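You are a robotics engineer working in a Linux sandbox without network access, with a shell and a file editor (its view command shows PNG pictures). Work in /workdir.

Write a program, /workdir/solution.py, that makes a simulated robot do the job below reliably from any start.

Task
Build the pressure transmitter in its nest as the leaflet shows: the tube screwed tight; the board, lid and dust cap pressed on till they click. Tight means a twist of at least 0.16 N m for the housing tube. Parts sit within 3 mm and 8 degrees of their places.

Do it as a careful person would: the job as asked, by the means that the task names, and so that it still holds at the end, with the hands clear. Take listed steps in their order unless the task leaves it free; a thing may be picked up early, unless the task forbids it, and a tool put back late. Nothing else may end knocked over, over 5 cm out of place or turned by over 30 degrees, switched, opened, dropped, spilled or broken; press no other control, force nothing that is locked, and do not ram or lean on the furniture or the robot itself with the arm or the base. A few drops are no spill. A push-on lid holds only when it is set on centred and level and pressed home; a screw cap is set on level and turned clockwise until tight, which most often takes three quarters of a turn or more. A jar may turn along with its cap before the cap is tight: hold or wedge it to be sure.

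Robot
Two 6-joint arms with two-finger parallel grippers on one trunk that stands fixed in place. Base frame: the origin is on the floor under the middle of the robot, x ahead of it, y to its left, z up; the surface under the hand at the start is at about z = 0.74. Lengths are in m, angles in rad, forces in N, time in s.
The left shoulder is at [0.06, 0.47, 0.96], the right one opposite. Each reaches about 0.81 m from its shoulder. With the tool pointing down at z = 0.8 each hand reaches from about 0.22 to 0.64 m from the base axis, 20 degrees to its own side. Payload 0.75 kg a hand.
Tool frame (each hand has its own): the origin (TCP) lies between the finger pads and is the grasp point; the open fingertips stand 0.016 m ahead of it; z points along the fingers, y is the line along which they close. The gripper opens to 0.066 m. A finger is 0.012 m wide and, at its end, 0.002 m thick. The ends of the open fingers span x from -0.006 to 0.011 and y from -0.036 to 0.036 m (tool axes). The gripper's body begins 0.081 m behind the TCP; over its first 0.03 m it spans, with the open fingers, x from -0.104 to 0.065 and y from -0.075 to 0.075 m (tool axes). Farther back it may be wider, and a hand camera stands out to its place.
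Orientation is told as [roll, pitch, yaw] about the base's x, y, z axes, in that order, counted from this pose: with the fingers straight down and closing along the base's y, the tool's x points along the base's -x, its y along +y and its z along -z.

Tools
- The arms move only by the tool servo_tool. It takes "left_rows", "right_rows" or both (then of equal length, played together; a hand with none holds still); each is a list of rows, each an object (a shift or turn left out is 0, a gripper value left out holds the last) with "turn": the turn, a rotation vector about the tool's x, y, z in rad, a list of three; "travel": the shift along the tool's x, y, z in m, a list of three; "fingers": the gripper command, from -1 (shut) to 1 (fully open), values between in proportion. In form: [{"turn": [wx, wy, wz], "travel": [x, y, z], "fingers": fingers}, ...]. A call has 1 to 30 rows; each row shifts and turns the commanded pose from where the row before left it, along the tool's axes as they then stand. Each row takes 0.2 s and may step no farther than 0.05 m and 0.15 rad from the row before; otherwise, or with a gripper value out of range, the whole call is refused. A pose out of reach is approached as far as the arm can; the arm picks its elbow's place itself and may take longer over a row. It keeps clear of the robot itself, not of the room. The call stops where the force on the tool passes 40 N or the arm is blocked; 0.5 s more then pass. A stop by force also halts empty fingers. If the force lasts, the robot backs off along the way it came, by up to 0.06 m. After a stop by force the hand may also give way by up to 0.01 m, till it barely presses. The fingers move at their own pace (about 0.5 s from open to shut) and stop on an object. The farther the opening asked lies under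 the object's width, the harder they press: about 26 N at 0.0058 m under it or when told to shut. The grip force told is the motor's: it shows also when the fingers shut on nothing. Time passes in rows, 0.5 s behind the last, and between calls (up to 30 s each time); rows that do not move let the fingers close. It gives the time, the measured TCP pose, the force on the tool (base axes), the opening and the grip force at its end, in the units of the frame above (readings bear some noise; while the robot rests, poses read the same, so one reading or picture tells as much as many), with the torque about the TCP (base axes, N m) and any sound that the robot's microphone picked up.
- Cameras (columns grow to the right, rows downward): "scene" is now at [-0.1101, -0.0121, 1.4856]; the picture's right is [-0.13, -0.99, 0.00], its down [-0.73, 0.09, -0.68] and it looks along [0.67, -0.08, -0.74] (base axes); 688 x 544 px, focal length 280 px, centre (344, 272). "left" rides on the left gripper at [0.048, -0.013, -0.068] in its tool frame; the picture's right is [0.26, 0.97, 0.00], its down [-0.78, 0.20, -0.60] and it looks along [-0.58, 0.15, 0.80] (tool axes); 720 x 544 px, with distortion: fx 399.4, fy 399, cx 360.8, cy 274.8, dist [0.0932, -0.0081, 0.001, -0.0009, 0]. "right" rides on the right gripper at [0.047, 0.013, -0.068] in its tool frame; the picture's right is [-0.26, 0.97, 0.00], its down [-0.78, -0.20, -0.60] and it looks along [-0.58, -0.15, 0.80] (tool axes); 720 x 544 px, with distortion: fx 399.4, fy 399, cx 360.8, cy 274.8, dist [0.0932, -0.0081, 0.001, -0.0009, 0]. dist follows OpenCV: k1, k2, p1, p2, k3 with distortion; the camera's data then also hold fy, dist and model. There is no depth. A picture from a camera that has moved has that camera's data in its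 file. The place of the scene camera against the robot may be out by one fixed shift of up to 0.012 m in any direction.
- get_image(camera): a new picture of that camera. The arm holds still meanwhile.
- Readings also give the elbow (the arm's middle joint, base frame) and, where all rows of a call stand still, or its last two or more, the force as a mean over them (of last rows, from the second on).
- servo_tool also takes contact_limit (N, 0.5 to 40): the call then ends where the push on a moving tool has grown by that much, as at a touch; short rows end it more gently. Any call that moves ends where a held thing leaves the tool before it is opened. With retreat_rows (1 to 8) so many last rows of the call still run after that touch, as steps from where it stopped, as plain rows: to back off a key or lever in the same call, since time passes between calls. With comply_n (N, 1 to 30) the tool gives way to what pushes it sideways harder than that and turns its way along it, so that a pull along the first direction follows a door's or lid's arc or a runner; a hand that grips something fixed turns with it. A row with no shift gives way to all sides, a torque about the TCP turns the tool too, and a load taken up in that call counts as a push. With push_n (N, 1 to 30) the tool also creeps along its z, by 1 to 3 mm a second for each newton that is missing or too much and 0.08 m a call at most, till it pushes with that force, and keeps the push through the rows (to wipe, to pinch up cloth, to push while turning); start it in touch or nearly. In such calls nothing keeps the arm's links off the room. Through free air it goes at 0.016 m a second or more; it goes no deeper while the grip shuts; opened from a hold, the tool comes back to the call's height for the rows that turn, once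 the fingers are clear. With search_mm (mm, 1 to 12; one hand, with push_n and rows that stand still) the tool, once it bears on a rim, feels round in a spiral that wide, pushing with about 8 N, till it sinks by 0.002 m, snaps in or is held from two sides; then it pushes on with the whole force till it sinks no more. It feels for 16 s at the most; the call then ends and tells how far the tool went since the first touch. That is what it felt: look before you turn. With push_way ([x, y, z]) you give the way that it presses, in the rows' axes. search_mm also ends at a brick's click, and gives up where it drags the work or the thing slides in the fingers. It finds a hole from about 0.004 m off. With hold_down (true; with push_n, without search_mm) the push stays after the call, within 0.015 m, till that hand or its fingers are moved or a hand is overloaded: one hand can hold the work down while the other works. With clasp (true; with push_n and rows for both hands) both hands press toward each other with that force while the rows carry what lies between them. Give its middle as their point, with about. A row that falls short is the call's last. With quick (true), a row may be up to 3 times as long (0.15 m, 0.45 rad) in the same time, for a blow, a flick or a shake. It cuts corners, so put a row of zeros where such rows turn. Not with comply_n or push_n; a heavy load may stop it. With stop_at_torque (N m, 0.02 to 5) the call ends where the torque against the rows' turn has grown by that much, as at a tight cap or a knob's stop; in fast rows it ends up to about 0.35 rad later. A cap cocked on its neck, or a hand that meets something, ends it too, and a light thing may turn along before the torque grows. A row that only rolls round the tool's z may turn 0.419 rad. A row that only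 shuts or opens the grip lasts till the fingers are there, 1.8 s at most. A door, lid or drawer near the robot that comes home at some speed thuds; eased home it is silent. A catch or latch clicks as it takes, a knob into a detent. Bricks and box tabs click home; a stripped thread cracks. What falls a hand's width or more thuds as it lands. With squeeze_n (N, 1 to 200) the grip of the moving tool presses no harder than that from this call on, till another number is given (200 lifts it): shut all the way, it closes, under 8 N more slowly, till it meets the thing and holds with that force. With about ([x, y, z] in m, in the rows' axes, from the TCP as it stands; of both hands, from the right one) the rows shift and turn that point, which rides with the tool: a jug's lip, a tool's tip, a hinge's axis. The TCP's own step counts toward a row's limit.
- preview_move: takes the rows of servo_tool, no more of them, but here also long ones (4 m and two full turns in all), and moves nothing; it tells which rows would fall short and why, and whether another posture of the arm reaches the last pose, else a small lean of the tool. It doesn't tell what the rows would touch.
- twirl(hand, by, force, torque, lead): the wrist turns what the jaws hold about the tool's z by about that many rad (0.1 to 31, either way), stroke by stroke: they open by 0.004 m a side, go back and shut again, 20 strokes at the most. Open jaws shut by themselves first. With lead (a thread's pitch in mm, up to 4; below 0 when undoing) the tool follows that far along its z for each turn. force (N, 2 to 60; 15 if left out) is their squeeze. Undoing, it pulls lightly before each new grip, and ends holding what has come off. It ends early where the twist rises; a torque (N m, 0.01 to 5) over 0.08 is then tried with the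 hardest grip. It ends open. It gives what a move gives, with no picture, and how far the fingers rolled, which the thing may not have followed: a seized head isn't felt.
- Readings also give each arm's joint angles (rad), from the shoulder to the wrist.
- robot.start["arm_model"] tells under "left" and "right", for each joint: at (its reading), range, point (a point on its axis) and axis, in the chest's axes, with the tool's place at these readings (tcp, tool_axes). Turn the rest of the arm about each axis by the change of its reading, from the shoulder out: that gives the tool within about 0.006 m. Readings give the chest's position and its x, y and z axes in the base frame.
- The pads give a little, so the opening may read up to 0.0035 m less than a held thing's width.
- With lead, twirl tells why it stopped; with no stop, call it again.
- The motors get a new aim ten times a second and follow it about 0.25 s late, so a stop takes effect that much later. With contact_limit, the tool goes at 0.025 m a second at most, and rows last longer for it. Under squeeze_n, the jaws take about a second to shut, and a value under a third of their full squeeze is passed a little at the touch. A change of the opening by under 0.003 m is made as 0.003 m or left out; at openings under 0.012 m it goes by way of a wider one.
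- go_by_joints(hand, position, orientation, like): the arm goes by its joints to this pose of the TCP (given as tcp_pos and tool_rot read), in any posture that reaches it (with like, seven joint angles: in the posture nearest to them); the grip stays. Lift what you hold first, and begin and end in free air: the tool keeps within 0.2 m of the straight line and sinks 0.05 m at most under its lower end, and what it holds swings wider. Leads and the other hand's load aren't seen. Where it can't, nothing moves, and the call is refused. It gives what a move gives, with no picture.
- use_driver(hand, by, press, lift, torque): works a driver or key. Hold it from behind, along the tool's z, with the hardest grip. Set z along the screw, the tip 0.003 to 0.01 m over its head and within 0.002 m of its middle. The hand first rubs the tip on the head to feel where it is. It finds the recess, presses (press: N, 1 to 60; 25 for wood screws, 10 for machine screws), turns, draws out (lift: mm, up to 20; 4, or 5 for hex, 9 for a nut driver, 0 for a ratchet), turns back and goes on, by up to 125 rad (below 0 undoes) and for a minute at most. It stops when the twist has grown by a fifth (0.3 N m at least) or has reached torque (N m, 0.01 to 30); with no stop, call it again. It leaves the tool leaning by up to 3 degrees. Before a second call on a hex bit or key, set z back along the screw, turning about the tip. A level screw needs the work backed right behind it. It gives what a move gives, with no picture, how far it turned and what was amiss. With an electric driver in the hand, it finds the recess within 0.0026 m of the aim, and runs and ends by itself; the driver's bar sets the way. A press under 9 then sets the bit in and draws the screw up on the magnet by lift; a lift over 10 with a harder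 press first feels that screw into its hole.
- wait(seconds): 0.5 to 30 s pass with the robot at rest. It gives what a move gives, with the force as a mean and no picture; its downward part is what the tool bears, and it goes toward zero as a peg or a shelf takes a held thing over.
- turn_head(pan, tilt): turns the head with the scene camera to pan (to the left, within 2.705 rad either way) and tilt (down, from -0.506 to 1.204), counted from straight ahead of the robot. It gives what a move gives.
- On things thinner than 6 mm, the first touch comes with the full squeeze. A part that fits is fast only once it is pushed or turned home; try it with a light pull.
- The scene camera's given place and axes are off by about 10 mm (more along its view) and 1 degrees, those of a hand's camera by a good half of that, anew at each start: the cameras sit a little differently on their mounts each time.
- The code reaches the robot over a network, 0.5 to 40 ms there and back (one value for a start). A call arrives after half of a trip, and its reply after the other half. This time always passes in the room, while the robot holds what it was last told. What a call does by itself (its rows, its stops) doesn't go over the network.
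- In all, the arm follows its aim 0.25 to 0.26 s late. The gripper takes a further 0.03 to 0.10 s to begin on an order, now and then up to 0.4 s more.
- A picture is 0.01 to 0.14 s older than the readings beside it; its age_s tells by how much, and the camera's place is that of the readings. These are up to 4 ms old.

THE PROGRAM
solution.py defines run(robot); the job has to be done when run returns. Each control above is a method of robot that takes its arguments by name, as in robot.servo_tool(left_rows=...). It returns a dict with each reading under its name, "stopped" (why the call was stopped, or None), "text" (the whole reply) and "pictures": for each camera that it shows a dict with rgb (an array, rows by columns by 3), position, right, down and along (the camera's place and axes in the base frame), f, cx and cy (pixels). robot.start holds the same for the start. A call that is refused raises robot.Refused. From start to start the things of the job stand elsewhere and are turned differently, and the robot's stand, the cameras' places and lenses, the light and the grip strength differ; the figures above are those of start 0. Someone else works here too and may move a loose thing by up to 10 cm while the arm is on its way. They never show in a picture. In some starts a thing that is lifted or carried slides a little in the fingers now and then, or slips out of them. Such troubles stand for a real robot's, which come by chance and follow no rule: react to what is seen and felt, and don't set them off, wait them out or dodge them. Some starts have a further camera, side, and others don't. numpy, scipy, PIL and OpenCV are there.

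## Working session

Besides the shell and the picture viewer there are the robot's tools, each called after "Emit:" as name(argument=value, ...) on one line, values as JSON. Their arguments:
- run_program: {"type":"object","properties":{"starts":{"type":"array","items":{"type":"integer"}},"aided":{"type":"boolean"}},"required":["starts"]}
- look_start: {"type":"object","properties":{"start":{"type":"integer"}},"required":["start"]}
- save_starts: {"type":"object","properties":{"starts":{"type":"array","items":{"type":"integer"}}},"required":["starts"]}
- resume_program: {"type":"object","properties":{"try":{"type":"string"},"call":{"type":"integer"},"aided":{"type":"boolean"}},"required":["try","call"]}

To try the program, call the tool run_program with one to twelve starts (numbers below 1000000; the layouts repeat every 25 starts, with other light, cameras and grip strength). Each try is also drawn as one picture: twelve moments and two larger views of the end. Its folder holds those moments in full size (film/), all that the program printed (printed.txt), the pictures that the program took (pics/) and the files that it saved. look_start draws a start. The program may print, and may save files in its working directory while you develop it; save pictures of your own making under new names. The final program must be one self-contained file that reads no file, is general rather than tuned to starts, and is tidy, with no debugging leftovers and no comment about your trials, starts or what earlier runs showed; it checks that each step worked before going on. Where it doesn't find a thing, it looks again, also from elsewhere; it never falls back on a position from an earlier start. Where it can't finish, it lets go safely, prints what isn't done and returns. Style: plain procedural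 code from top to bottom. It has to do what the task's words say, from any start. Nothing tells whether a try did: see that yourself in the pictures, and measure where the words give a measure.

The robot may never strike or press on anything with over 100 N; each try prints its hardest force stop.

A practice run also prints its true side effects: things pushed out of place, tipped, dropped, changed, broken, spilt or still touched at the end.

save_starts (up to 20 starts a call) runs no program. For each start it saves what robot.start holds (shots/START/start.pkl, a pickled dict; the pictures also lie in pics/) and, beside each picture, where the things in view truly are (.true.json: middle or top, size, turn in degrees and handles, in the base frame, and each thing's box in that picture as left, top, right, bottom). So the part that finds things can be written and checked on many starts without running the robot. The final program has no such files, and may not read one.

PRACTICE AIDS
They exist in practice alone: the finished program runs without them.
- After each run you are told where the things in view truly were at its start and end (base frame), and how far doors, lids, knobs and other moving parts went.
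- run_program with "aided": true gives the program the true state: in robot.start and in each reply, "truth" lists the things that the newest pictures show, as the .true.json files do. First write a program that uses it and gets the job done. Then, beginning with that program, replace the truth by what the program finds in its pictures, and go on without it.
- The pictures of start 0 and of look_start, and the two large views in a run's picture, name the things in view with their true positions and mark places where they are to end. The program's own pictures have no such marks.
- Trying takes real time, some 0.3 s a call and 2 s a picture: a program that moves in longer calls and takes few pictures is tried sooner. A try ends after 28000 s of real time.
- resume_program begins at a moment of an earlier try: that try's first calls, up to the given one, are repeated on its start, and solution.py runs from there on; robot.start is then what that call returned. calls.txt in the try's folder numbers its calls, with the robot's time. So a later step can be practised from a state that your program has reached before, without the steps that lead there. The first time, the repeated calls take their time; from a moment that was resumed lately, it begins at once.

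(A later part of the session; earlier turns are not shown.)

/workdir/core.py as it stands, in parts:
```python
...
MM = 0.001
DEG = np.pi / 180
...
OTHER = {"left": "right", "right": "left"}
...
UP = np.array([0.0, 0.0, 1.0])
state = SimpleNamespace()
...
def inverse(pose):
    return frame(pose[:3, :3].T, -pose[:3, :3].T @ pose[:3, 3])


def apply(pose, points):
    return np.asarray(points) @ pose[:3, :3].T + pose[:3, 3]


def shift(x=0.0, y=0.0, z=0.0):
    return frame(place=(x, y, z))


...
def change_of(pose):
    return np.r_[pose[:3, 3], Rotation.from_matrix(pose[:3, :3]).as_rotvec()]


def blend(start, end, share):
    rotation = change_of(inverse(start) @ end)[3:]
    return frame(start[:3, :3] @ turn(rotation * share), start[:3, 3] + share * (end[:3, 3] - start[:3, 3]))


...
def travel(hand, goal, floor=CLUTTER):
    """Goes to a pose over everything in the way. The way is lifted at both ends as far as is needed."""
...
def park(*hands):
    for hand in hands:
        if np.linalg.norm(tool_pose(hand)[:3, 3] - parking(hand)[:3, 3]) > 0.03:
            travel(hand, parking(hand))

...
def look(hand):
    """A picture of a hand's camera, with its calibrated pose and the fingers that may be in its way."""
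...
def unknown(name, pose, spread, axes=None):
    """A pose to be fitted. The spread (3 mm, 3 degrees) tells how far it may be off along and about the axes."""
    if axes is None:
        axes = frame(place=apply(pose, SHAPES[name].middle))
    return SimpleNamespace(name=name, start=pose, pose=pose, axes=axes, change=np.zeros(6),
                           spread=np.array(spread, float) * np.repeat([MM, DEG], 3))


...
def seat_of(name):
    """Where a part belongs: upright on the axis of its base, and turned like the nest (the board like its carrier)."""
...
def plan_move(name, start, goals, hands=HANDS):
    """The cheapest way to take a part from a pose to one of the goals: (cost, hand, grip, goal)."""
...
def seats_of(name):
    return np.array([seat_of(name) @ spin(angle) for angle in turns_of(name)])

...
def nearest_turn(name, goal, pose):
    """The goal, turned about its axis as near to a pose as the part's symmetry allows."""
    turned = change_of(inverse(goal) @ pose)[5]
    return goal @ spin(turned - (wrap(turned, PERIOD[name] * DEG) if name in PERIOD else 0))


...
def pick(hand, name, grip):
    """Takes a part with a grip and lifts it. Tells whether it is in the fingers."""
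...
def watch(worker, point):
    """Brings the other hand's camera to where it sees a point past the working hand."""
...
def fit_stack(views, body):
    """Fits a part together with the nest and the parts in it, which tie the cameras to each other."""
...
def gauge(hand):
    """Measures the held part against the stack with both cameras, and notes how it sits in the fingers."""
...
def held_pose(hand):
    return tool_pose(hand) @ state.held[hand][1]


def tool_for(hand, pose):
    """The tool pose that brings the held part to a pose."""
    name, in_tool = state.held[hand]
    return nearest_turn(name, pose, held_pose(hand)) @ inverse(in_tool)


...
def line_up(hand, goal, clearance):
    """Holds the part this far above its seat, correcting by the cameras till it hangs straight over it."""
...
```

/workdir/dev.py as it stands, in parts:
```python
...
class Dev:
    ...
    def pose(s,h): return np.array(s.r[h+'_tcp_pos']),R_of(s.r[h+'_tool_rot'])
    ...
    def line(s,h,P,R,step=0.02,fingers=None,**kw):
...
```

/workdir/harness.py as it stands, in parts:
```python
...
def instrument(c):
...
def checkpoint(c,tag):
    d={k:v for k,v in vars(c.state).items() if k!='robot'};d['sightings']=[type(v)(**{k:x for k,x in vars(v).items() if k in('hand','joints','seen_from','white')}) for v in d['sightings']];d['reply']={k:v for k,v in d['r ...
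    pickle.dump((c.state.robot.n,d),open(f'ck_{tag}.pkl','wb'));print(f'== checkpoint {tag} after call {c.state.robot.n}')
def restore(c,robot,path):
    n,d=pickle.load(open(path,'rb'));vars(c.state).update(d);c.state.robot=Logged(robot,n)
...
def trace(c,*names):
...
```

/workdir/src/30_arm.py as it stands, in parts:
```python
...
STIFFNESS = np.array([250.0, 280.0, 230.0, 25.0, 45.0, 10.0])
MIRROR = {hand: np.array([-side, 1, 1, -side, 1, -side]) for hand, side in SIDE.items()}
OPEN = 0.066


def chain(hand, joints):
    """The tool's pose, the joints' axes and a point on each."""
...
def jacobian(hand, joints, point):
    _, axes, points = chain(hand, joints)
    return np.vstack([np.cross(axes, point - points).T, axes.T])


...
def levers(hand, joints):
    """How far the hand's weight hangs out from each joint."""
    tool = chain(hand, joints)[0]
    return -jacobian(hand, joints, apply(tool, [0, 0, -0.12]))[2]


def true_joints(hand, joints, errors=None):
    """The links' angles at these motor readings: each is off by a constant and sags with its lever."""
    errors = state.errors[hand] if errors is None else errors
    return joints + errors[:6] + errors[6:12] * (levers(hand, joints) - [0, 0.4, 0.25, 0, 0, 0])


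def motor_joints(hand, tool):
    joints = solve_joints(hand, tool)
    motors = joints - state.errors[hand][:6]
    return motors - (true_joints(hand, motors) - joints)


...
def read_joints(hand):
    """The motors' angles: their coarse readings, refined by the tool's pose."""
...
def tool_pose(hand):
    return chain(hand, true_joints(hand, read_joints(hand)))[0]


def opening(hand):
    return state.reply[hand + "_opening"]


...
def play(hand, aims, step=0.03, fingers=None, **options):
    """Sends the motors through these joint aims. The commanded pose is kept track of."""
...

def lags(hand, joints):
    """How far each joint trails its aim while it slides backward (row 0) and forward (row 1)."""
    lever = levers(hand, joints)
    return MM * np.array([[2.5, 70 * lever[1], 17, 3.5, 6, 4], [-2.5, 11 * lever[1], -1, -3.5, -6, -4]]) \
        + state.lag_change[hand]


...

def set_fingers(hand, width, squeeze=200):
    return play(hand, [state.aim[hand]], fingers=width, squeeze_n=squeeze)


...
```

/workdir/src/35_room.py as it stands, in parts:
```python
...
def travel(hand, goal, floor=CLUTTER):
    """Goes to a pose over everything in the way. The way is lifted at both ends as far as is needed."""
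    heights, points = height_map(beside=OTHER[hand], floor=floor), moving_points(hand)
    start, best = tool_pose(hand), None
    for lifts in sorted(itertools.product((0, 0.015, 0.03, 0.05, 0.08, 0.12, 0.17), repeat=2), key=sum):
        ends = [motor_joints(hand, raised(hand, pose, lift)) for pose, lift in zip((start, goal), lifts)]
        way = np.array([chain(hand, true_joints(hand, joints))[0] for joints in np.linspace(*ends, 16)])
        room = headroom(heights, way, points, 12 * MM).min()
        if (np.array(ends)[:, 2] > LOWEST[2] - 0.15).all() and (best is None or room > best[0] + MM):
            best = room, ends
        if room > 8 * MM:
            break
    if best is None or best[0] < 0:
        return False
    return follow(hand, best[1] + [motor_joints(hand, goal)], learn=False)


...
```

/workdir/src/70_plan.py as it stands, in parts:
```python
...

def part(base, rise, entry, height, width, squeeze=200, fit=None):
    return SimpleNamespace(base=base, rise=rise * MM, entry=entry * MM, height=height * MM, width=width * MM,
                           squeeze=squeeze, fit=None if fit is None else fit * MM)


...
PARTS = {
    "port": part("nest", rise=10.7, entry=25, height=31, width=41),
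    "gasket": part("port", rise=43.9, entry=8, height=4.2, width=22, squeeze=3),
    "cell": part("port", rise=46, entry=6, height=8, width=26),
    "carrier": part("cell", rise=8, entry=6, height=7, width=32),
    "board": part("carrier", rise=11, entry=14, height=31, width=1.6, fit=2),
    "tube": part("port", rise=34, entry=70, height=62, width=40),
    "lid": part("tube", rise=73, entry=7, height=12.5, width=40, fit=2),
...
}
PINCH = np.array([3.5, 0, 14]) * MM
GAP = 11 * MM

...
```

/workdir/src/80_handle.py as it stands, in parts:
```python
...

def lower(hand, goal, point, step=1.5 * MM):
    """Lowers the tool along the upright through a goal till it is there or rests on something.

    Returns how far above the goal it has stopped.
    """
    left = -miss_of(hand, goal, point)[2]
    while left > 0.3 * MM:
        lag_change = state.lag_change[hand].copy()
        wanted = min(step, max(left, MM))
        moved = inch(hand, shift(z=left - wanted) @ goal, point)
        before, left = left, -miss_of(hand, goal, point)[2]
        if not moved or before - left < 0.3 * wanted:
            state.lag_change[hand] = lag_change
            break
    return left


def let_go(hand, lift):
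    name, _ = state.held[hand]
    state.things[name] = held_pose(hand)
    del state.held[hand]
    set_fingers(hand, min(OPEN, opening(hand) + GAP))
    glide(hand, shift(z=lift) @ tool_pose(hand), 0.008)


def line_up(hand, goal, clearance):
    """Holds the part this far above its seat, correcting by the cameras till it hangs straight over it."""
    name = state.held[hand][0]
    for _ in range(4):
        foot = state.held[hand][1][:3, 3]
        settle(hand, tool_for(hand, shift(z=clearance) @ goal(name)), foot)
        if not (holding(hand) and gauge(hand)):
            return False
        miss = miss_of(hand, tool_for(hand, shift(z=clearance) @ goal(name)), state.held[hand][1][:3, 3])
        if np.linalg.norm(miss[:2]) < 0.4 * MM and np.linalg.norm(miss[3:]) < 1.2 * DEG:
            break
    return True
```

```bash
cd /workdir; cat src/50_calib.py src/60_find.py harness.py jm.py; cat solution.py
```

```text
# ---------------------------------------------------------------- calibration
# The errors of an arm: 6 joint offsets, 6 sags per metre of lever, and 6 for the camera's seat on the gripper.

ERROR_SPREAD = np.array([0.02, 0.03, 0.03, 0.05, 0.05, 0.08, 1e-6, 0.015, 0.015, 0.01, 0.02, 1e-6,
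                         0.005, 0.005, 0.007, 0.012, 0.012, 0.012])
FIXED = [1e-3] * 6


def whitener(covariance, floor):
    """The matrix that turns a miss into standard deviations; the floor (mm, degrees) adds to the covariance."""
    return np.linalg.inv(np.linalg.cholesky(covariance + np.diag(np.repeat([floor[0] * MM, floor[1] * DEG], 3) ** 2)))


def seat_camera(hand, views):
    """Finds the camera's seat on the gripper from the fingertips in its pictures."""
    share = np.linspace(0, 1, 14)[:, None, None]
    edge = (TIP_EDGES[:, 0] + share * (TIP_EDGES[:, 1] - TIP_EDGES[:, 0])).reshape(-1, 3)
    way = np.tile(TIP_EDGES[:, 1] - TIP_EDGES[:, 0], (len(share), 1))
    way /= np.linalg.norm(way, axis=1)[:, None]
    views = [SimpleNamespace(**vars(v)) for v in views]
    for view in views:
        tips = finger_poses(np.eye(4), view.width)
        view.points = np.vstack([apply(tip, edge) for tip in tips])
        view.ways = np.vstack([way @ tip[:3, :3].T for tip in tips])
    view, guesses = views[0], []
    for depth, roll in itertools.product(np.arange(-16, 17, 4) * MM, (-DEG, 0, DEG)):
        view.pose = state.mount[hand] @ nudge([0, 0, depth, 0, 0, roll])
        pixel_shift, score = best_shift(view, *edge_pixels(view, view.points, view.ways), 69, 3)
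        guesses.append((score, np.r_[-pixel_shift / view.focal * (0.088 - depth), depth, 0, 0, roll]))
    change = max(guesses, key=lambda guess: guess[0])[1]
    prior = np.diag(ERROR_SPREAD[12:] ** -2)
    for reach in (10, 8, 6, 4, 3, 2, 2):
        normal, pull, found = prior.copy(), -prior @ change, []
        for view in views:
            view.pose = state.mount[hand] @ nudge(change)
            keep = in_picture(view, pixels_of(view, view.points))
            pixels, across = edge_pixels(view, view.points[keep], view.ways[keep])
            offset, clear = snap(view, pixels, across, reach)
            rates = -edge_rates(view, view.points[keep], across, view.pose)
            weight = clear / (1 + (offset / (0.2 * reach + 0.1)) ** 2)
            normal += rates.T @ (rates * weight[:, None])
            pull += rates.T @ (weight * offset)
            found.append(np.mean((clear > 0.1) & (np.abs(offset) < 1)))
        change = change + np.linalg.solve(normal, pull)
    if np.mean(found) < 0.85:
        return False
    state.seat[hand] = change, whitener(np.linalg.inv(normal), (0.2, 0.05))
    state.errors[hand][12:] = change
    return True


def recalibrate():
    """Solves for the errors of both arms and the nest's pose from all sightings of the nest."""
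    def nest_of(values):
        return shift(*values[36:39]) @ spin(values[39])

    def misses(values):
        errors = dict(zip(HANDS, values[:36].reshape(2, 18)))
        out = [errors[hand] / ERROR_SPREAD for hand in HANDS] + [[(values[38] - BENCH) / MM]]
        out += [white @ (errors[hand][12:] - change) for hand, (change, white) in state.seat.items()]
        for view in state.sightings:
            camera = camera_pose(view.hand, view.joints, errors[view.hand])
            out.append(view.white @ change_of(inverse(nest_of(values) @ view.seen_from) @ camera))
        return np.concatenate(out)

    nest = state.things["nest"]
    start = np.r_[state.errors["left"], state.errors["right"], nest[:3, 3], yaw_of(nest)]
    values = least_squares(misses, start, x_scale=np.r_[ERROR_SPREAD, ERROR_SPREAD, [0.01] * 4], loss="soft_l1",
                           f_scale=3, max_nfev=8).x
    state.errors = dict(zip(HANDS, values[:36].reshape(2, 18)))
    state.things["nest"] = nest_of(values)


def place_camera(view, reaches):
    """Notes in a view from where it saw the nest. Tells whether the nest's edges were found."""
    nest = unknown("nest", state.things["nest"], FIXED)
    camera = fit([view], [nest], reaches, camera_spread=(15, 5))[0]
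    view.seen_from, view.white = inverse(nest.pose) @ camera.pose, whitener(camera.covariance, (0.2, 0.04))
    return nest.support > 0.45 and nest.count > 150


def sight_nest(view):
    """Finds the nest in a picture and adds that to the calibration."""
    nest = state.things["nest"]
    score, seen = spot(view, "nest", nest[:3, 3], np.array([0.07, 0.07]), 2 * MM, [0])[0]
    seen = seen @ spin(np.pi * (abs(wrap(yaw_of(seen) - yaw_of(nest))) > np.pi / 2))
    view.pose, view.fingers = nest @ inverse(aligned(view, "nest", seen)[1]) @ view.pose, []
    if score < 0.4 or not place_camera(view, (12, 12, 10, 8, 8, 5, 4, 3, 2, 2)):
        return False
    state.sightings.append(view)
    recalibrate()
    return True


def calibrate(hand):
    """Looks at the fingertips, then at the nest from several sides."""
    views = []
    for width in (0.03, OPEN):
        set_fingers(hand, width)
        views.append(look(hand))
    seated = seat_camera(hand, views)
    count = 0
    for wish in ((0.2, 0, 0, 0), (0.13, 25, 0, 0), (0.11, 5, 40, 0), (0.09, -10, 0, 0), (0.11, 5, -40, 0),
                 (0.11, 25, -25, 50), (0.11, 25, 25, -50), (0.16, 10, 20, 0), (0.16, 10, -20, 0)):
        if count < 7 and go_to_see(hand, apply(state.things["nest"], [0, 0, 0.02]), *wish, floor=CLUTTER):
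            views.append(look(hand))
            count += sight_nest(views[-1])
    park(hand)
    if count < 4 or not (seated or seat_camera(hand, views[::-1])):
        raise Stuck(f"the {hand} arm could not be calibrated on the nest")


def refine_calibration():
    """Reads all pictures of the nest again, starting from where the calibration puts their cameras."""
    for reach in (4, 3, 2, 2):
        for view in state.sightings:
            view.pose = camera_pose(view.hand, view.joints)
            place_camera(view, (reach, reach))
        recalibrate()

# ---------------------------------------------------------------- finding the loose things

LOOSE = ("holder", "tube", "port", "lid", "cell", "carrier", "cap")
ON_HOLDER = {"gasket": shift(10 * MM, 0, 30 * MM), "board": shift(45 * MM, 0, 22.2 * MM)}


def things_but(*names):
    return [(name, pose) for name, pose in state.things.items() if name not in names]


def measured(views, name, pose, spread, reaches=(8, 5, 3, 2, 2)):
    body = unknown(name, pose, spread)
    fit(views, [body], reaches, things_but(name))
    return body


def recognise(view, name, place, reach=0.045):
    """The fitted body of a thing that rests near a place, or None."""
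    spotted = spot(view, name, place, np.array([reach, reach]), (1 + (name == "holder")) * MM, RESTS[name])
    spotted = [(score, *aligned(view, name, pose, (-5, 0, 5) if name in PERIOD or lean_of(pose) > 0.1 else (0,), 20,
                                things_but(name)))
               for score, pose in spotted if score > max(0.25, spotted[0][0] - 0.35)]
    bodies = []
    for score, _, pose in sorted(spotted, key=lambda s: -s[1] - 0.2 * s[0])[:6]:
        bodies.append(measured([view], name, pose, (6, 6, 1, 0.7, 0.7, 8), (5, 4, 3, 2, 2)))
        bodies[-1].merit = bodies[-1].support + 0.3 * score
    best = max(bodies, key=lambda body: body.merit, default=None)
    return best if best and best.support > 0.45 and best.count > 40 else None


def in_sight(hand, name, pose):
    """A test of tool poses: whether the camera would see a thing past the others."""
    points = apply(pose, SHAPES[name].corners[::5])

    def sees(tool):
        eye = (tool @ state.mount[hand])[:3, 3]
        return np.any([hidden(other, place, eye, points) for other, place in things_but(name, *ON_HOLDER)], 0).mean() < 0.15
    return sees


def nearer_hand(point):
    return min(HANDS, key=lambda hand: np.linalg.norm(point - SHOULDER[hand]) + 9 * (hand in state.held))


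def examine(name, rough, wish=(0.09, 0, 0)):
    """Looks closely at the place where a thing seems to be, and notes its pose if it is there."""
    point = middle_of(name, rough)
    hand = nearer_hand(point)
    park(OTHER[hand])
    if not (go_to_see(hand, point, *wish, floor=CLUTTER, sees=in_sight(hand, name, rough))
            or go_to_see(hand, point, *wish, floor=CLUTTER)):
        return False
    view = look(hand)
    riders = [n for n in ON_HOLDER if name == "holder" and n in state.on_holder]
    for rider in riders:
        state.things.pop(rider, None)
    body = recognise(view, name, point)
    if body is None:
        return False
    state.things[name] = body.pose
    for rider in riders:
        state.things[rider] = body.pose @ ON_HOLDER[rider]
    return True


def candidates(view, name):
    """The places at which the scene camera may be seeing a thing, the likeliest first."""
    found = []
    for score, pose in spot_in_scene(view, name, RESTS[name]):
        if score > 0.2 and all(np.linalg.norm(middle_of(name, pose) - middle_of(name, p)) > 0.04 for p in found):
            found.append(pose)
    return found[:3]


def find(name):
    """Searches the bench for a thing: with the scene camera first, then with the hands' cameras, patch by patch."""
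    last = state.things.pop(name, None)
    park(*HANDS)
    places = candidates(survey(), name) + [last] * (last is not None)
    for wish in ((0.09, 0, 0), (0.09, -10, 40), (0.09, 10, -40)):
        if any(examine(name, pose, wish) for pose in places):
            return
    for x, y in itertools.product((0.55, 0.35), (0.0, 0.2, -0.2, 0.4, -0.4)):
        point = np.array([x, y, BENCH])
        hand = nearer_hand(point)
        park(OTHER[hand])
        if go_to_see(hand, point, 0.2, -10, floor=CLUTTER):
            score, pose = spot(look(hand), name, point, np.array([0.14, 0.14]), 2 * MM, RESTS[name])[0]
            if score > 0.3 and examine(name, pose):
                return
    raise Stuck(f"the {name} was not found")


def take_stock():
    view = survey()
    for name in LOOSE:
        for pose in candidates(view, name)[:1]:
            state.things[name] = pose
    for name in sorted(LOOSE, key=lambda n: (n != "holder", -middle_of(n)[1] if n in state.things else 9)):
        if name not in state.things or not examine(name, state.things[name]):
            find(name)
"""Development harness: logs replies for replay, draws fits, keeps checkpoints."""
import pickle, cv2, numpy as np, sys, time, os, zlib
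np.set_printoptions(precision=2,suppress=True,linewidth=220)
class Logged:
    def __init__(s,robot,n=0):
        s.robot=robot;s.start=robot.start;s.Refused=robot.Refused;s.n=n;s.f=open('replies.pkl','wb');s.truth={}
        s.keep('start',{},robot.start)
    def keep(s,name,kw,r):
        pickle.dump((name,kw,r),s.f);s.f.flush()
        if isinstance(r,dict):
            t=r.get('truth') or []
            for x in (t['things'] if isinstance(t,dict) else t): s.truth[x['name']]=x
    def __getattr__(s,name):
        def call(**kw):
            s.n+=1
            try: r=getattr(s.robot,name)(**kw)
            except s.Refused as e:
                s.keep(name,kw,str(e));print('REFUSED',name,e);raise
            s.keep(name,kw,r);return r
        return call
def load(path):
    out=[];f=open(path,'rb')
    while True:
        try: out.append(pickle.load(f))
        except EOFError: return out
class Replay:
    class Refused(Exception): pass
        s.log=load(path);s.start=s.log[0][2];s.i=0
    def __getattr__(s,name):
        def call(**kw):
            s.i+=1
            if s.i>=len(s.log): raise SystemExit('end of log')
            n,k,r=s.log[s.i]
            if n!=name: raise SystemExit(f'replay differs at {s.i}: {n} vs {name}')
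            if isinstance(r,str): raise s.Refused(r)
            return r
        return call
def overlay(c,view,bodies,pose=None,screens=(),size=None,scale=1):
    from types import SimpleNamespace
    v=SimpleNamespace(**vars(view));v.pose=view.pose if pose is None else pose
    im=v.rgb[...,::-1].copy();x0=y0=0
    if size:
        m=c.pixels_of(v,c.middle_of(*bodies[0]));x0=int(np.clip(m[0]-size/2,0,im.shape[1]-size));y0=int(np.clip(m[1]-size/2,0,im.shape[0]-size));im=im[y0:y0+size,x0:x0+size]
    im=cv2.resize(im,None,fx=scale,fy=scale,interpolation=cv2.INTER_CUBIC)
    for i,(n,p) in enumerate(bodies):
        pts,ways=c.outline(v,n,p,[b for j,b in enumerate(bodies) if j!=i]+list(screens),4)
        if not len(pts): continue
        px,ac=c.edge_pixels(v,pts,ways);off,cl=c.snap(v,px,ac,2)
        for q,o,k in zip(px,off,cl):
            q=((q-[x0,y0]+.5)*scale-.5).round().astype(int);cv2.circle(im,(int(q[0]),int(q[1])),1 if scale>1 else 0,(0,255,255) if k>.1 and abs(o)<1 else (255,0,255),-1)
    return im[::-1,::-1].copy()
def instrument(c):
    fit=c.fit;os.makedirs('fits',exist_ok=True)
    def drawn(views,bodies,*a,**k):
        cams=fit(views,bodies,*a,**k);drawn.n+=1
        if getattr(c.state,'quiet',False): return cams
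        ims=[overlay(c,v,[(b.name,b.pose) for b in bodies],cam.pose,k.get('screens',()),320,2) for v,cam in zip(views,cams)]
        im=np.hstack(ims);cv2.putText(im,' '.join(f'{b.name} {b.support:.2f}/{b.count}' for b in bodies),(5,20),0,.6,(0,255,255),2)
        cv2.imwrite(f'fits/{c.state.robot.n:04d}_{drawn.n:03d}_{bodies[0].name}.jpg',im);return cams
    drawn.n=0;c.fit=drawn
def checkpoint(c,tag):
    d={k:v for k,v in vars(c.state).items() if k!='robot'};d['sightings']=[type(v)(**{k:x for k,x in vars(v).items() if k in('hand','joints','seen_from','white')}) for v in d['sightings']];d['reply']={k:v for k,v in d['reply'].items() if k!='pictures'}
    pickle.dump((c.state.robot.n,d),open(f'ck_{tag}.pkl','wb'));print(f'== checkpoint {tag} after call {c.state.robot.n}')
def restore(c,robot,path):
    n,d=pickle.load(open(path,'rb'));vars(c.state).update(d);c.state.robot=Logged(robot,n)
NAMES={'pressure port':'port','sealing gasket':'gasket','measuring cell':'cell','board carrier':'carrier','circuit board':'board','housing tube':'tube','connector lid':'lid','dust cap':'cap','parts holder':'holder','transmitter leaflet':'leaflet'}
LOG=None
def log(*a):
    global LOG
    if LOG is None: LOG=open('log.txt','w')
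    print(*a,file=LOG,flush=True)
def compare(c,truth,out=print):
    for t in truth.values():
        n=NAMES.get(t['name'])
        if n in c.state.things:
            p=c.state.things[n];lean=np.degrees(c.lean_of(p));yaw=np.degrees(c.yaw_of(p) if lean<45 else np.arctan2(p[1,2],p[0,2]))
            per=360 if lean>45 else c.PERIOD.get(n,1e-9)
            out(f"{n:8s}",np.array(t['centre']),(c.middle_of(n)-t['centre'])*1000,'lean %.1f/%s'%(lean,t['tilt']),'dyaw %.1f'%c.wrap(yaw-t['yaw'],per))

def trace(c,*names):
    for n in names:
        def wrap(f,n):
            def g(*a,**k):
                r=f(*a,**k);h=a[0] if a and isinstance(a[0],str) and a[0] in c.HANDS else None;x=''
                if n in('inch','settle'): x=c.miss_of(a[0],a[1],a[2])*1000
                if n=='inch': x=f"{x} F{c.state.reply[h+'_wrist_force']} lag{(c.read_joints(h)-c.state.aim[h])*1000}"
                if n=='gauge':
                    nm=c.state.held[h][0];x=f"rel {c.change_of(c.inverse(c.nearest_turn(nm,c.seat_of(nm),c.held_pose(h)))@c.held_pose(h))*1000} intool {c.apply(c.state.held[h][1],[0,0,c.PARTS[nm].height])*1000} axis {c.state.held[h][1][:3,2]*1000}"
                if n=='set_fingers': x=f"{a[1]:.4f} -> {c.opening(h):.4f} {c.state.reply[h+'_gripper_force']}N"
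                if n=='resight': x=f"{a[1]} {c.middle_of(a[1])*1000}"
                if n=='plan_move': x=f"{a[0]} {r[0]:.2f} {r[1]} "+(f"q {c.solve_joints(r[1],a[1]@r[2])} {c.solve_joints(r[1],r[3]@r[2])}" if r[1] else '')
                log(c.state.robot.n,n,h or '',r if isinstance(r,(bool,float,np.bool_)) else '',x);return r
            return g
        setattr(c,n,wrap(getattr(c,n),n))
def tv(c,r,name):
    r.get_image(camera='scene')
    for k,t in r.truth.items():
        if NAMES.get(k) in name: log('TRUTH',k,t['centre'],t['yaw'],t['tilt'],t.get('foot_top_z'))
import sys,cv2,numpy as np
# jm.py cols scale files... -> v/a.png
cols,sc=int(sys.argv[1]),float(sys.argv[2]);ims=[]
for f in sys.argv[3:]:
    im=cv2.imread(f);im=cv2.resize(im,None,fx=sc,fy=sc,interpolation=cv2.INTER_AREA if sc<1 else cv2.INTER_CUBIC)
    cv2.putText(im,f.split('/')[-1][:-4],(5,im.shape[0]-6),0,0.45,(255,255,0),1);ims.append(im)
h=max(i.shape[0] for i in ims);w=max(i.shape[1] for i in ims)
ims=[cv2.copyMakeBorder(i,0,h-i.shape[0],0,w-i.shape[1],0) for i in ims]
while len(ims)%cols: ims.append(ims[0]*0)
cv2.imwrite('v/a.png',np.vstack([np.hstack(ims[i:i+cols]) for i in range(0,len(ims),cols)]))
import sys; sys.path.insert(0,'/workdir')
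import core as c, harness as H, numpy as np, time
from core import state,shift,MM,inverse
from scipy.spatial.transform import Rotation
def run(robot):
    H.restore(c,robot,'/workdir/runs/011_start1/ck_stock.pkl');r=state.robot
    hand='left';c.park('right')
    p=state.things['nest'][:3,3]+[0,0,0.09];b=c.bearing(hand,p)
    c.travel(hand,c.slanted(b,0.3,p))
    state.reply=r.wait(seconds=15.0);q0=c.read_joints(hand);H.log(q0);T0=c.chain(hand,q0)[0];Rb=c.turn([0,0,b])
    def show(tag):
        q=c.read_joints(hand);T=c.chain(hand,q)[0];J=c.jacobian(hand,q,T[:3,3]);R=state.reply
        tau=np.r_[(J[:3].T@R['left_wrist_force'])[:3],(J[3:].T@R['left_torque'])[3:]]
        np.set_printoptions(precision=1)
        H.log(tag,'p',Rb.T@(T-T0)[:3,3]*1000,'q',(q-q0)*1000,'lag',(q-state.aim[hand])*1000,'err',(q-state.aim[hand]-tau/c.STIFFNESS)*1000)
    show('0')
    for j,ds in ((0,[.3]*14+[-.3]*22),(1,[.5]*8+[-.5]*10),(2,[-.6]*12)):
        for d in ds:
            A=c.chain(hand,state.aim[hand])[0];a=c.solve_joints(hand,shift(*(Rb[:,j]*d*MM))@A);c.play(hand,[a,a]);show(f'{j} {d}')
```

View /workdir/start0/pics/000_scene.png

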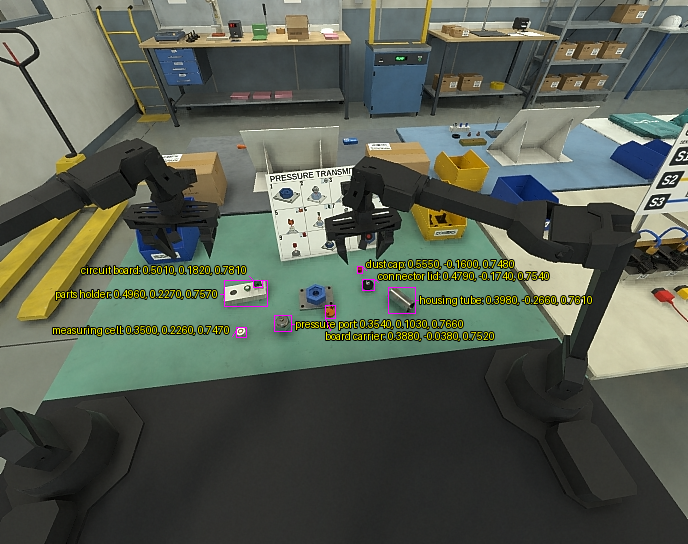

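```bash
cd /workdir; python3 - <<'EOF'
import re
s=open('src/30_arm.py').read()
a=s.index('def lags(');b=s.index('def set_fingers(')
new='''def give(hand, joints, force):
    """How far the joints yield to a force on the fingertips."""
    return jacobian(hand, joints, apply(chain(hand, joints)[0], PINCH))[:3].T @ force / STIFFNESS


def lags(hand, joints):
    """How far each joint trails its aim while it slides backward (row 0) and forward (row 1)."""
    lever = levers(hand, joints)
    weight = PARTS[state.held[hand][0]].weight if hand in state.held else 0
    return (MM * np.array([[3, 72 * lever[1], 16, 3.5, 6, 4.5], [-2.5, 14 * lever[1], -3, -3.5, -6, -4.5]])
            + give(hand, joints, -weight * UP) + state.lag_change[hand])


def learn_lags(hand, goal, way):
    miss = np.clip(read_joints(hand) - goal, -5 * MM, 5 * MM)
    state.lag_change[hand] = np.clip(state.lag_change[hand] + 0.3 * np.array([miss * (way < 0), miss * (way > 0)]),
                                     -10 * MM, 10 * MM)


def aim_for(hand, goal, way):
    """An aim that leads each moving joint by its friction, and leaves the others in the middle of their play."""
    back, forward = lags(hand, goal)
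    return goal - (back + forward + np.sign(way) * (forward - back)) / 2


def follow(hand, goals, step=0.03, **options):
    """Takes the motors through these joint goals."""
    aims = [aim_for(hand, goal, goal - last) for last, goal in zip([read_joints(hand)] + goals, goals)]
    return play(hand, aims + aims[-1:], step, **options)


def glide(hand, goal, step=0.03, **options):
    """Moves the tool along a straight line."""
    start = tool_pose(hand)
    move = change_of(inverse(start) @ goal)
    count = int(max(np.linalg.norm(move[:3]) / step, np.linalg.norm(move[3:]) / min(0.14, 6 * step)) * 1.15) + 1
    return follow(hand, [motor_joints(hand, blend(start, goal, (i + 1) / count)) for i in range(count)], step,
                  **options)


def miss_of(hand, goal, point):
    """The shift of a point of the tool, and the turn, that are left to a goal pose."""
    tool = tool_pose(hand)
    return np.r_[apply(goal, point) - apply(tool, point), change_of(goal @ inverse(tool))[3:]]


def inch(hand, goal, point, push=0.0, learn=True):
    """One small step, with a push downward. Joints that would hardly move stay, and the others make up for them."""
    joints = read_joints(hand)
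    weights = 1 / (MM * np.array([0.15, 0.15, 0.5, 8, 8, 8]))
    rates = weights[:, None] * jacobian(hand, true_joints(hand, joints), apply(tool_pose(hand), point))
    miss = weights * miss_of(hand, goal, point)
    free = np.ones(6, bool)
    for least in ([0, 0, 8, 0, 0, 0], [1.2, 1.5, 0, 0, 0, 0], [0, 0, 0, 1, 1, 6], np.zeros(6)):
        move = np.zeros(6)
        move[free] = np.linalg.lstsq(rates[:, free], miss, rcond=None)[0]
        free &= np.abs(move) >= MM * np.array(least)
    aim = aim_for(hand, joints + move, move) + give(hand, joints, -push * UP)
    done = play(hand, [aim, aim])
    if done and learn:
        learn_lags(hand, joints + move, move)
    return done


def settle(hand, goal, point, within=0.5 * MM, tries=12):
    """Brings a point of the tool to rest on its goal. Each try scatters anew, so the wish is eased as they go."""
    for count in range(tries):
        miss = miss_of(hand, goal, point)
        if np.linalg.norm(miss * [1, 1, 0.4, 0.02, 0.02, 0.02]) < within * (1 + count / tries):
            break
        if not inch(hand, goal, point):
            return False
    return True


'''
s=s[:a]+new+s[b:]
s=s.replace("OPEN = 0.066\n","OPEN = 0.066\nPINCH = np.array([3.5, 0, 16]) * MM\n")
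open('src/30_arm.py','w').write(s)
s=open('src/35_room.py').read()
s=s.replace(", learn=False)",")")
open('src/35_room.py','w').write(s)
s=open('src/70_plan.py').read()
s=s.replace("PINCH = np.array([3.5, 0, 14]) * MM\n","")
s=s.replace("squeeze=200, fit=None):","squeeze=200, weight=0.0, press=6):").replace("squeeze=squeeze, fit=None if fit is None else fit * MM)","squeeze=squeeze, weight=weight, press=press)")
s=s.replace("height=31, width=41)","height=27, width=41, weight=2.5)").replace(", fit=2)",", press=32)").replace("height=62, width=40)","height=62, width=40, weight=2.0)")
open('src/70_plan.py','w').write(s)
s=open('src/80_handle.py').read()
a=s.index('def lower(');b=s.index('def let_go(')
s=s[:a]+'''def lower(hand, goal, point, force):
    """Lowers the tool along the upright through a goal till it is there, or resists a force, or something clicks.

    Returns how far above the goal it has stopped.
    """
    left, push, clicks = -miss_of(hand, goal, point)[2], 0.0, state.clicks
    lowest = left
    while left > 0.3 * MM and push <= force and state.clicks == clicks:
        if not inch(hand, shift(z=max(left - 1.8 * MM, -0.5 * MM)) @ goal, point, push, learn=False):
            break
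        left = -miss_of(hand, goal, point)[2]
        push = max(push - 2, 0) if left < lowest - 0.6 * MM and push < 8 else push + 1.5 + 0.2 * push
        lowest = min(lowest, left)
    return left


'''+s[b:]
s=s.replace("np.linalg.norm(miss[:2]) < 0.4 * MM and np.linalg.norm(miss[3:]) < 1.2 * DEG","np.linalg.norm(miss[:2]) < 0.6 * MM and np.linalg.norm(miss[3:]) < 1.5 * DEG")
open('src/80_handle.py','w').write(s)
s=open('harness.py').read()
s=s.replace("if getattr(c.state,'quiet',False): return cams","if getattr(c.state,'quiet',False) or sys._getframe(1).f_code.co_name=='sought' or (sys._getframe(1).f_code.co_name=='fit_stack' and a[0][0]==6): return cams")
s=s.replace("""if n=='inch': x=f"{x} F{c.state.reply[h+'_wrist_force']} lag{(c.read_joints(h)-c.state.aim[h])*1000}\"""","""if n=='inch': x=f"{x.round(1)} z{c.apply(c.tool_pose(h),a[2])[2]*1000:.1f} push {a[3] if len(a)>3 else 0:.0f} F{c.state.reply[h+'_wrist_force']} w{c.opening(h)*1000:.1f} clicks {c.state.clicks}\"""")
open('harness.py','w').write(s)
EOF
python3 build.py; cat t3.py; ls runs; ls runs/011_start1
```

```text
import core as c, harness as H, numpy as np, pickle, time
from core import state
n,d=pickle.load(open('runs/011_start1/ck_stock.pkl','rb'));vars(state).update(d)
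for k,p in state.things.items(): print(k,c.middle_of(k)*1000,np.degrees(c.lean_of(p)))
for name in c.PARTS:
    t=time.time()
    cost,hand,grip,goal=c.plan_move(name,state.things[name],c.seats_of(name))
    print(name,cost,hand,time.time()-t)
    if hand: print('  ',c.solve_joints(hand,state.things[name]@grip),c.solve_joints(hand,goal@grip), np.degrees(np.arccos(-(goal@grip)[2,2])))
    state.things[name]=c.seat_of(name);state.built.append(name)
002_start1
004_start1
005_start1
006_start1
007_start1
008_start1
009_start1
009_start19
009_start4
009_start9
010_start1
010_start13
010_start2
010_start20
010_start5
010_start8
011_start1
011_start13
011_start20
011_start8
012_start1
013_start1
014_start1
015_start1
016_start1
017_start1
018_start1
calls.txt
ck_cal.pkl
ck_stock.pkl
film
film.png
fits
log.txt
pics
printed.txt
replies.pkl
solution.py
```

```bash
cd /workdir; cat > exp.py <<'EOF'
import core as c, harness as H, numpy as np
from core import state,shift,MM,inverse
def setup(robot,ck):
    H.restore(c,robot,'/workdir/runs/'+ck)
    H.instrument(c);H.trace(c,'inch','settle','gauge','set_fingers','resight','plan_move','travel','watch','pick','lower','line_up')
    return state.robot
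def rel(name,pose):
    b=state.things[c.PARTS[name].base]
    return c.change_of(inverse(c.nearest_turn(name,b,pose))@pose)*1000
def place(name,under=0.004):
    r=state.robot;P=c.PARTS[name]
    cost,hand,grip,goal=c.plan_move(name,state.things[name],c.seats_of(name))
    if not c.pick(hand,name,grip): H.log('pick failed');return
    c.travel(hand,shift(z=P.entry+0.012)@goal@inverse(state.held[hand][1])); c.watch(hand,goal[:3,3]+[0,0,min(0.03,P.entry+0.005)])
    c.line_up(hand,c.seat_of,P.entry+0.003)
    c.lower(hand,c.tool_for(hand,shift(z=-under)@c.seat_of(name)),state.held[hand][1][:3,3],P.press)
    c.gauge(hand); H.log('rel to base',rel(name,c.held_pose(hand)));H.tv(c,r,[name,P.base])
    c.let_go(hand,0.04); b=c.fit_stack([c.look(h) for h in c.HANDS],c.unknown(name,state.things[name],(1,1,2,2,2,2)))
    H.log('rel to base',rel(name,b.pose),b.support)
    state.things[name]=b.pose;state.built.append(name);H.tv(c,r,[name,P.base]);c.park(c.OTHER[hand],hand);H.checkpoint(c,name)
    return True
EOF
cat > solution.py <<'EOF'
import sys; sys.path.insert(0,'/workdir')
from exp import *
def run(robot):
    r=setup(robot,'011_start1/ck_stock.pkl')
    place('port')
EOF
```

```text
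(no output)
```

Emit:
resume_program(try="011_start1", call=59, aided=true)

```text
start 1: the program ran to its end; ended at 171 s after 63 calls; force stops 0; side effects: none; picture: runs/019_start1/film.png
truly, at the start (base frame, m): pressure port middle [0.543, 0.083, 0.766], turned -62.0 degrees; sealing gasket middle [0.438, 0.134, 0.772], turned -91.0 degrees; measuring cell middle [0.451, 0.256, 0.747], turned -76.0 degrees; board carrier middle [0.513, -0.044, 0.752], turned 55.0 degrees; circuit board middle [0.438, 0.099, 0.781], turned -91.0 degrees; housing tube middle [0.414, -0.259, 0.761], turned -66.0 degrees; connector lid middle [0.445, -0.16, 0.754], turned 113.0 degrees; dust cap middle [0.515, -0.115, 0.748], turned 138.0 degrees; parts holder middle [0.438, 0.144, 0.757], turned -91.0 degrees
truly, at the end (base frame, m): pressure port middle [0.45, 0.0, 0.777], turned -90.0 degrees; sealing gasket middle [0.438, 0.134, 0.772], turned -91.0 degrees; measuring cell middle [0.451, 0.256, 0.747], turned -76.0 degrees; board carrier middle [0.513, -0.044, 0.752], turned 55.0 degrees; circuit board middle [0.438, 0.099, 0.781], turned -91.0 degrees; housing tube middle [0.414, -0.259, 0.761], turned -66.0 degrees; connector lid middle [0.445, -0.16, 0.754], turned 113.0 degrees; dust cap middle [0.515, -0.115, 0.748], turned 138.0 degrees; parts holder middle [0.438, 0.144, 0.757], turned -91.0 degrees
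== checkpoint port after call 122
```

```bash
cd /workdir; cat runs/019_start1/log.txt; ls runs/019_start1/fits
```

```text
59 plan_move   port 7.28 left q [-0.64  1.04  0.81 -0.1   1.11 -2.67] [-0.82  1.02  0.82 -0.15  1.15 -2.34]
60 travel right True 
61 set_fingers left True 0.0660 -> 0.0659 0.0N
62 travel left True 
63 resight  True port [546.92  85.42 764.15]
64 set_fingers left True 0.0659 -> 0.0659 0.0N
66 resight  True port [546.84  85.54 764.15]
67 set_fingers left True 0.0584 -> 0.0580 0.0N
68 inch left True [ 0.7 -0.1  0.9 -3.  -0.1  3.9] z801.2 push 0 F[4.3, -3.0, -5.9] w58.0 clicks 0
69 inch left True [-0.9  0.8  0.5  1.8  7.8  4.8] z801.6 push 0 F[-3.7, 2.2, -1.1] w58.0 clicks 0
70 inch left True [-0.   0.   0.5 -0.7  1.6 -2.9] z801.6 push 0 F[0.0, -0.9, -1.6] w58.0 clicks 0
70 settle left True [-0.04  0.03  0.55 -0.7   1.57 -2.87]
72 inch left True [ 0.5 -1.7  0.9 -3.2 -4.5  4.4] z764.2 push 0 F[-11.8, 8.7, 1.2] w58.0 clicks 0
73 inch left True [-0.1 -0.2 -0.8  1.3 -1.9  3.2] z766.0 push 0 F[-6.1, 5.7, 0.7] w58.0 clicks 0
73 settle left True [-0.14 -0.15 -0.79  1.31 -1.86  3.17]
74 set_fingers left True 0.0000 -> 0.0465 33.3N
75 pick left True 
76 travel left True 
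77 set_fingers right True 0.0660 -> 0.0659 0.0N
78 travel right True 
78 watch left True 
79 inch left True [-1.8 -1.2 -0.3  3.7 -1.3  0.3] z778.3 push 0 F[1.4, -1.2, 0.2] w46.5 clicks 0
80 inch left True [-0.2 -0.1  0.2 -3.5  4.7  2.3] z777.9 push 0 F[-2.2, 3.4, -3.3] w46.5 clicks 0
80 settle left True [-0.2  -0.07  0.17 -3.45  4.72  2.3 ]
82 gauge left True rel [  0.62  -0.21  27.84 -17.67 -10.18   1.06] intool [ 2.62 -0.36 16.82] axis [ 188.03   -0.64 -982.16]
83 inch left True [-0.2  0.4 -1.   2.7  3.2 -1.5] z779.1 push 0 F[-13.1, 14.9, -2.5] w46.5 clicks 0
84 inch left True [ 0.3 -0.3  2.4 -1.4 -0.7 -1.8] z775.6 push 0 F[-12.4, 14.2, -2.2] w46.5 clicks 0
85 inch left True [ 0.9 -0.9  2.2 -4.  -3.4 -1.2] z775.9 push 0 F[9.0, -9.9, -8.5] w46.5 clicks 0
86 inch left True [-0.3  0.5 -0.5  1.8  2.5 -1.1] z778.6 push 0 F[2.2, -2.7, -8.1] w46.5 clicks 0
86 settle left True [-0.32  0.53 -0.54  1.8   2.51 -1.12]
88 gauge left True rel [ 0.62 -0.63 28.53 -3.47 -3.53  0.7 ] intool [ 2.86 -0.3  16.88] axis [ 185.13   -1.79 -982.71]
89 inch left True [-0.5  0.4 -0.3  3.9  2.4 -0.9] z778.4 push 0 F[5.0, -4.1, -4.7] w46.5 clicks 0
90 inch left True [ 0.1 -0.3  0.7  1.4  0.6 -0.7] z777.3 push 0 F[7.2, -5.9, -5.1] w46.5 clicks 0
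90 settle left True [ 0.09 -0.26  0.72  1.36  0.65 -0.67]
92 gauge left True rel [-0.6   0.71 27.04 14.82  9.7   0.69] intool [ 2.68 -0.27 17.09] axis [ 203.81   -3.51 -979.  ]
93 inch left True [ 0.8  0.   2.4 -3.3 -3.8 -0.5] z775.7 push 0 F[16.1, -17.0, -7.3] w46.5 clicks 0
94 inch left True [ 0.1  0.3  0.3 -1.7  2.6  3.4] z777.7 push 0 F[2.0, -2.7, -8.4] w46.5 clicks 0
94 settle left True [ 0.11  0.29  0.34 -1.72  2.64  3.41]
96 gauge left True rel [  0.46  -0.58  27.62 -12.52 -14.16  -2.92] intool [ 2.59 -0.39 17.11] axis [ 184.59   -0.02 -982.82]
96 line_up left True 
97 inch left True [-0.8  0.5 -2.2  2.7  3.2  0.1] z778.0 push 0 F[-13.3, 14.9, -2.0] w46.5 clicks 0
98 inch left True [ 1.8  0.5  1.2  0.6 -8.6 -0. ] z775.0 push 2 F[0.4, -0.5, -1.0] w46.5 clicks 0
99 inch left True [ 0.   0.2  1.8 -1.9 -1.5 -0.1] z771.4 push 0 F[-10.8, 12.4, -1.6] w46.5 clicks 0
100 inch left True [-0.5  0.5  0.3  0.3  1.8  0.6] z769.3 push 0 F[5.3, -6.3, -6.2] w46.5 clicks 0
101 inch left True [-0.4 -0.6  0.9 -1.8  2.7 -0. ] z766.6 push 0 F[-8.4, 10.7, -0.7] w46.5 clicks 0
102 inch left True [-0.6  0.8 -0.1  4.2  2.3 -0.9] z764.9 push 0 F[1.2, 0.0, 2.9] w46.5 clicks 0
103 inch left True [ 0.4  0.  -0.6  3.4 -3.7 -1. ] z763.7 push 0 F[3.9, -2.2, -0.1] w46.5 clicks 0
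104 inch left True [-0.3  0.5  0.8  5.1  0.5 -1.2] z761.0 push 0 F[2.4, -3.6, 0.3] w46.5 clicks 0
105 inch left True [-0.4  0.2 -0.5  4.1  2.1 -1.2] z759.7 push 0 F[-3.7, 4.7, -0.9] w46.5 clicks 0
106 inch left True [ 0.  -0.3  0.2  1.5 -0.2 -1.5] z757.8 push 0 F[-3.3, 5.6, -0.2] w46.5 clicks 0
107 inch left True [-0.2  0.1 -0.1  2.4  0.4 -1.9] z756.1 push 0 F[-6.9, 8.4, -0.2] w46.5 clicks 0
108 inch left True [ 0.1 -0.4 -0.1  0.5 -1.1 -2. ] z754.3 push 0 F[-7.3, 7.5, -0.9] w46.5 clicks 0
109 inch left True [-0.1  0.  -1.6  2.8 -1.1 -2.1] z754.2 push 0 F[-13.8, 15.8, 1.9] w46.5 clicks 0
110 inch left True [-0.2  0.2 -1.2  5.1  0.1  3.1] z753.6 push 2 F[5.6, -4.8, 10.1] w46.5 clicks 0
111 inch left True [-0.2  0.1 -1.7  4.1  1.8  3.6] z753.5 push 3 F[-0.8, 2.4, 9.2] w46.5 clicks 0
112 inch left True [-0.2  0.2 -1.8  4.6  2.3  4.1] z753.5 push 5 F[5.5, -4.6, 11.9] w46.5 clicks 0
112 lower left 0.007406267426781965 
114 gauge left True rel [ 0.03 -0.24  3.51 -8.33 -5.32 -5.11] intool [ 2.53 -0.13 16.99] axis [ 179.41   -1.79 -983.77]
rel to base [ 0.03 -0.24 14.21 -8.33 -5.32 -5.11]
TRUTH pressure port [0.45, 0.0, 0.782] -90.0 0 [0.756, 0.808]
116 set_fingers left True 0.0575 -> 0.0576 0.1N
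rel to base [ 0.1  -0.22 10.34  2.    1.38 -3.81] 0.7214137214137214
TRUTH pressure port [0.45, 0.0, 0.777] -90.0 0 [0.751, 0.803]
121 travel right True 
122 travel left True 
0063_001_port.jpg
0066_002_port.jpg
0082_008_port.jpg
0088_014_port.jpg
0092_020_port.jpg
0096_026_port.jpg
0114_032_port.jpg
0119_038_port.jpg
```

```bash
cd /workdir; python3 jm.py 1 0.85 runs/019_start1/fits/{0088,0092,0114}*
```

```text
(no output)
```

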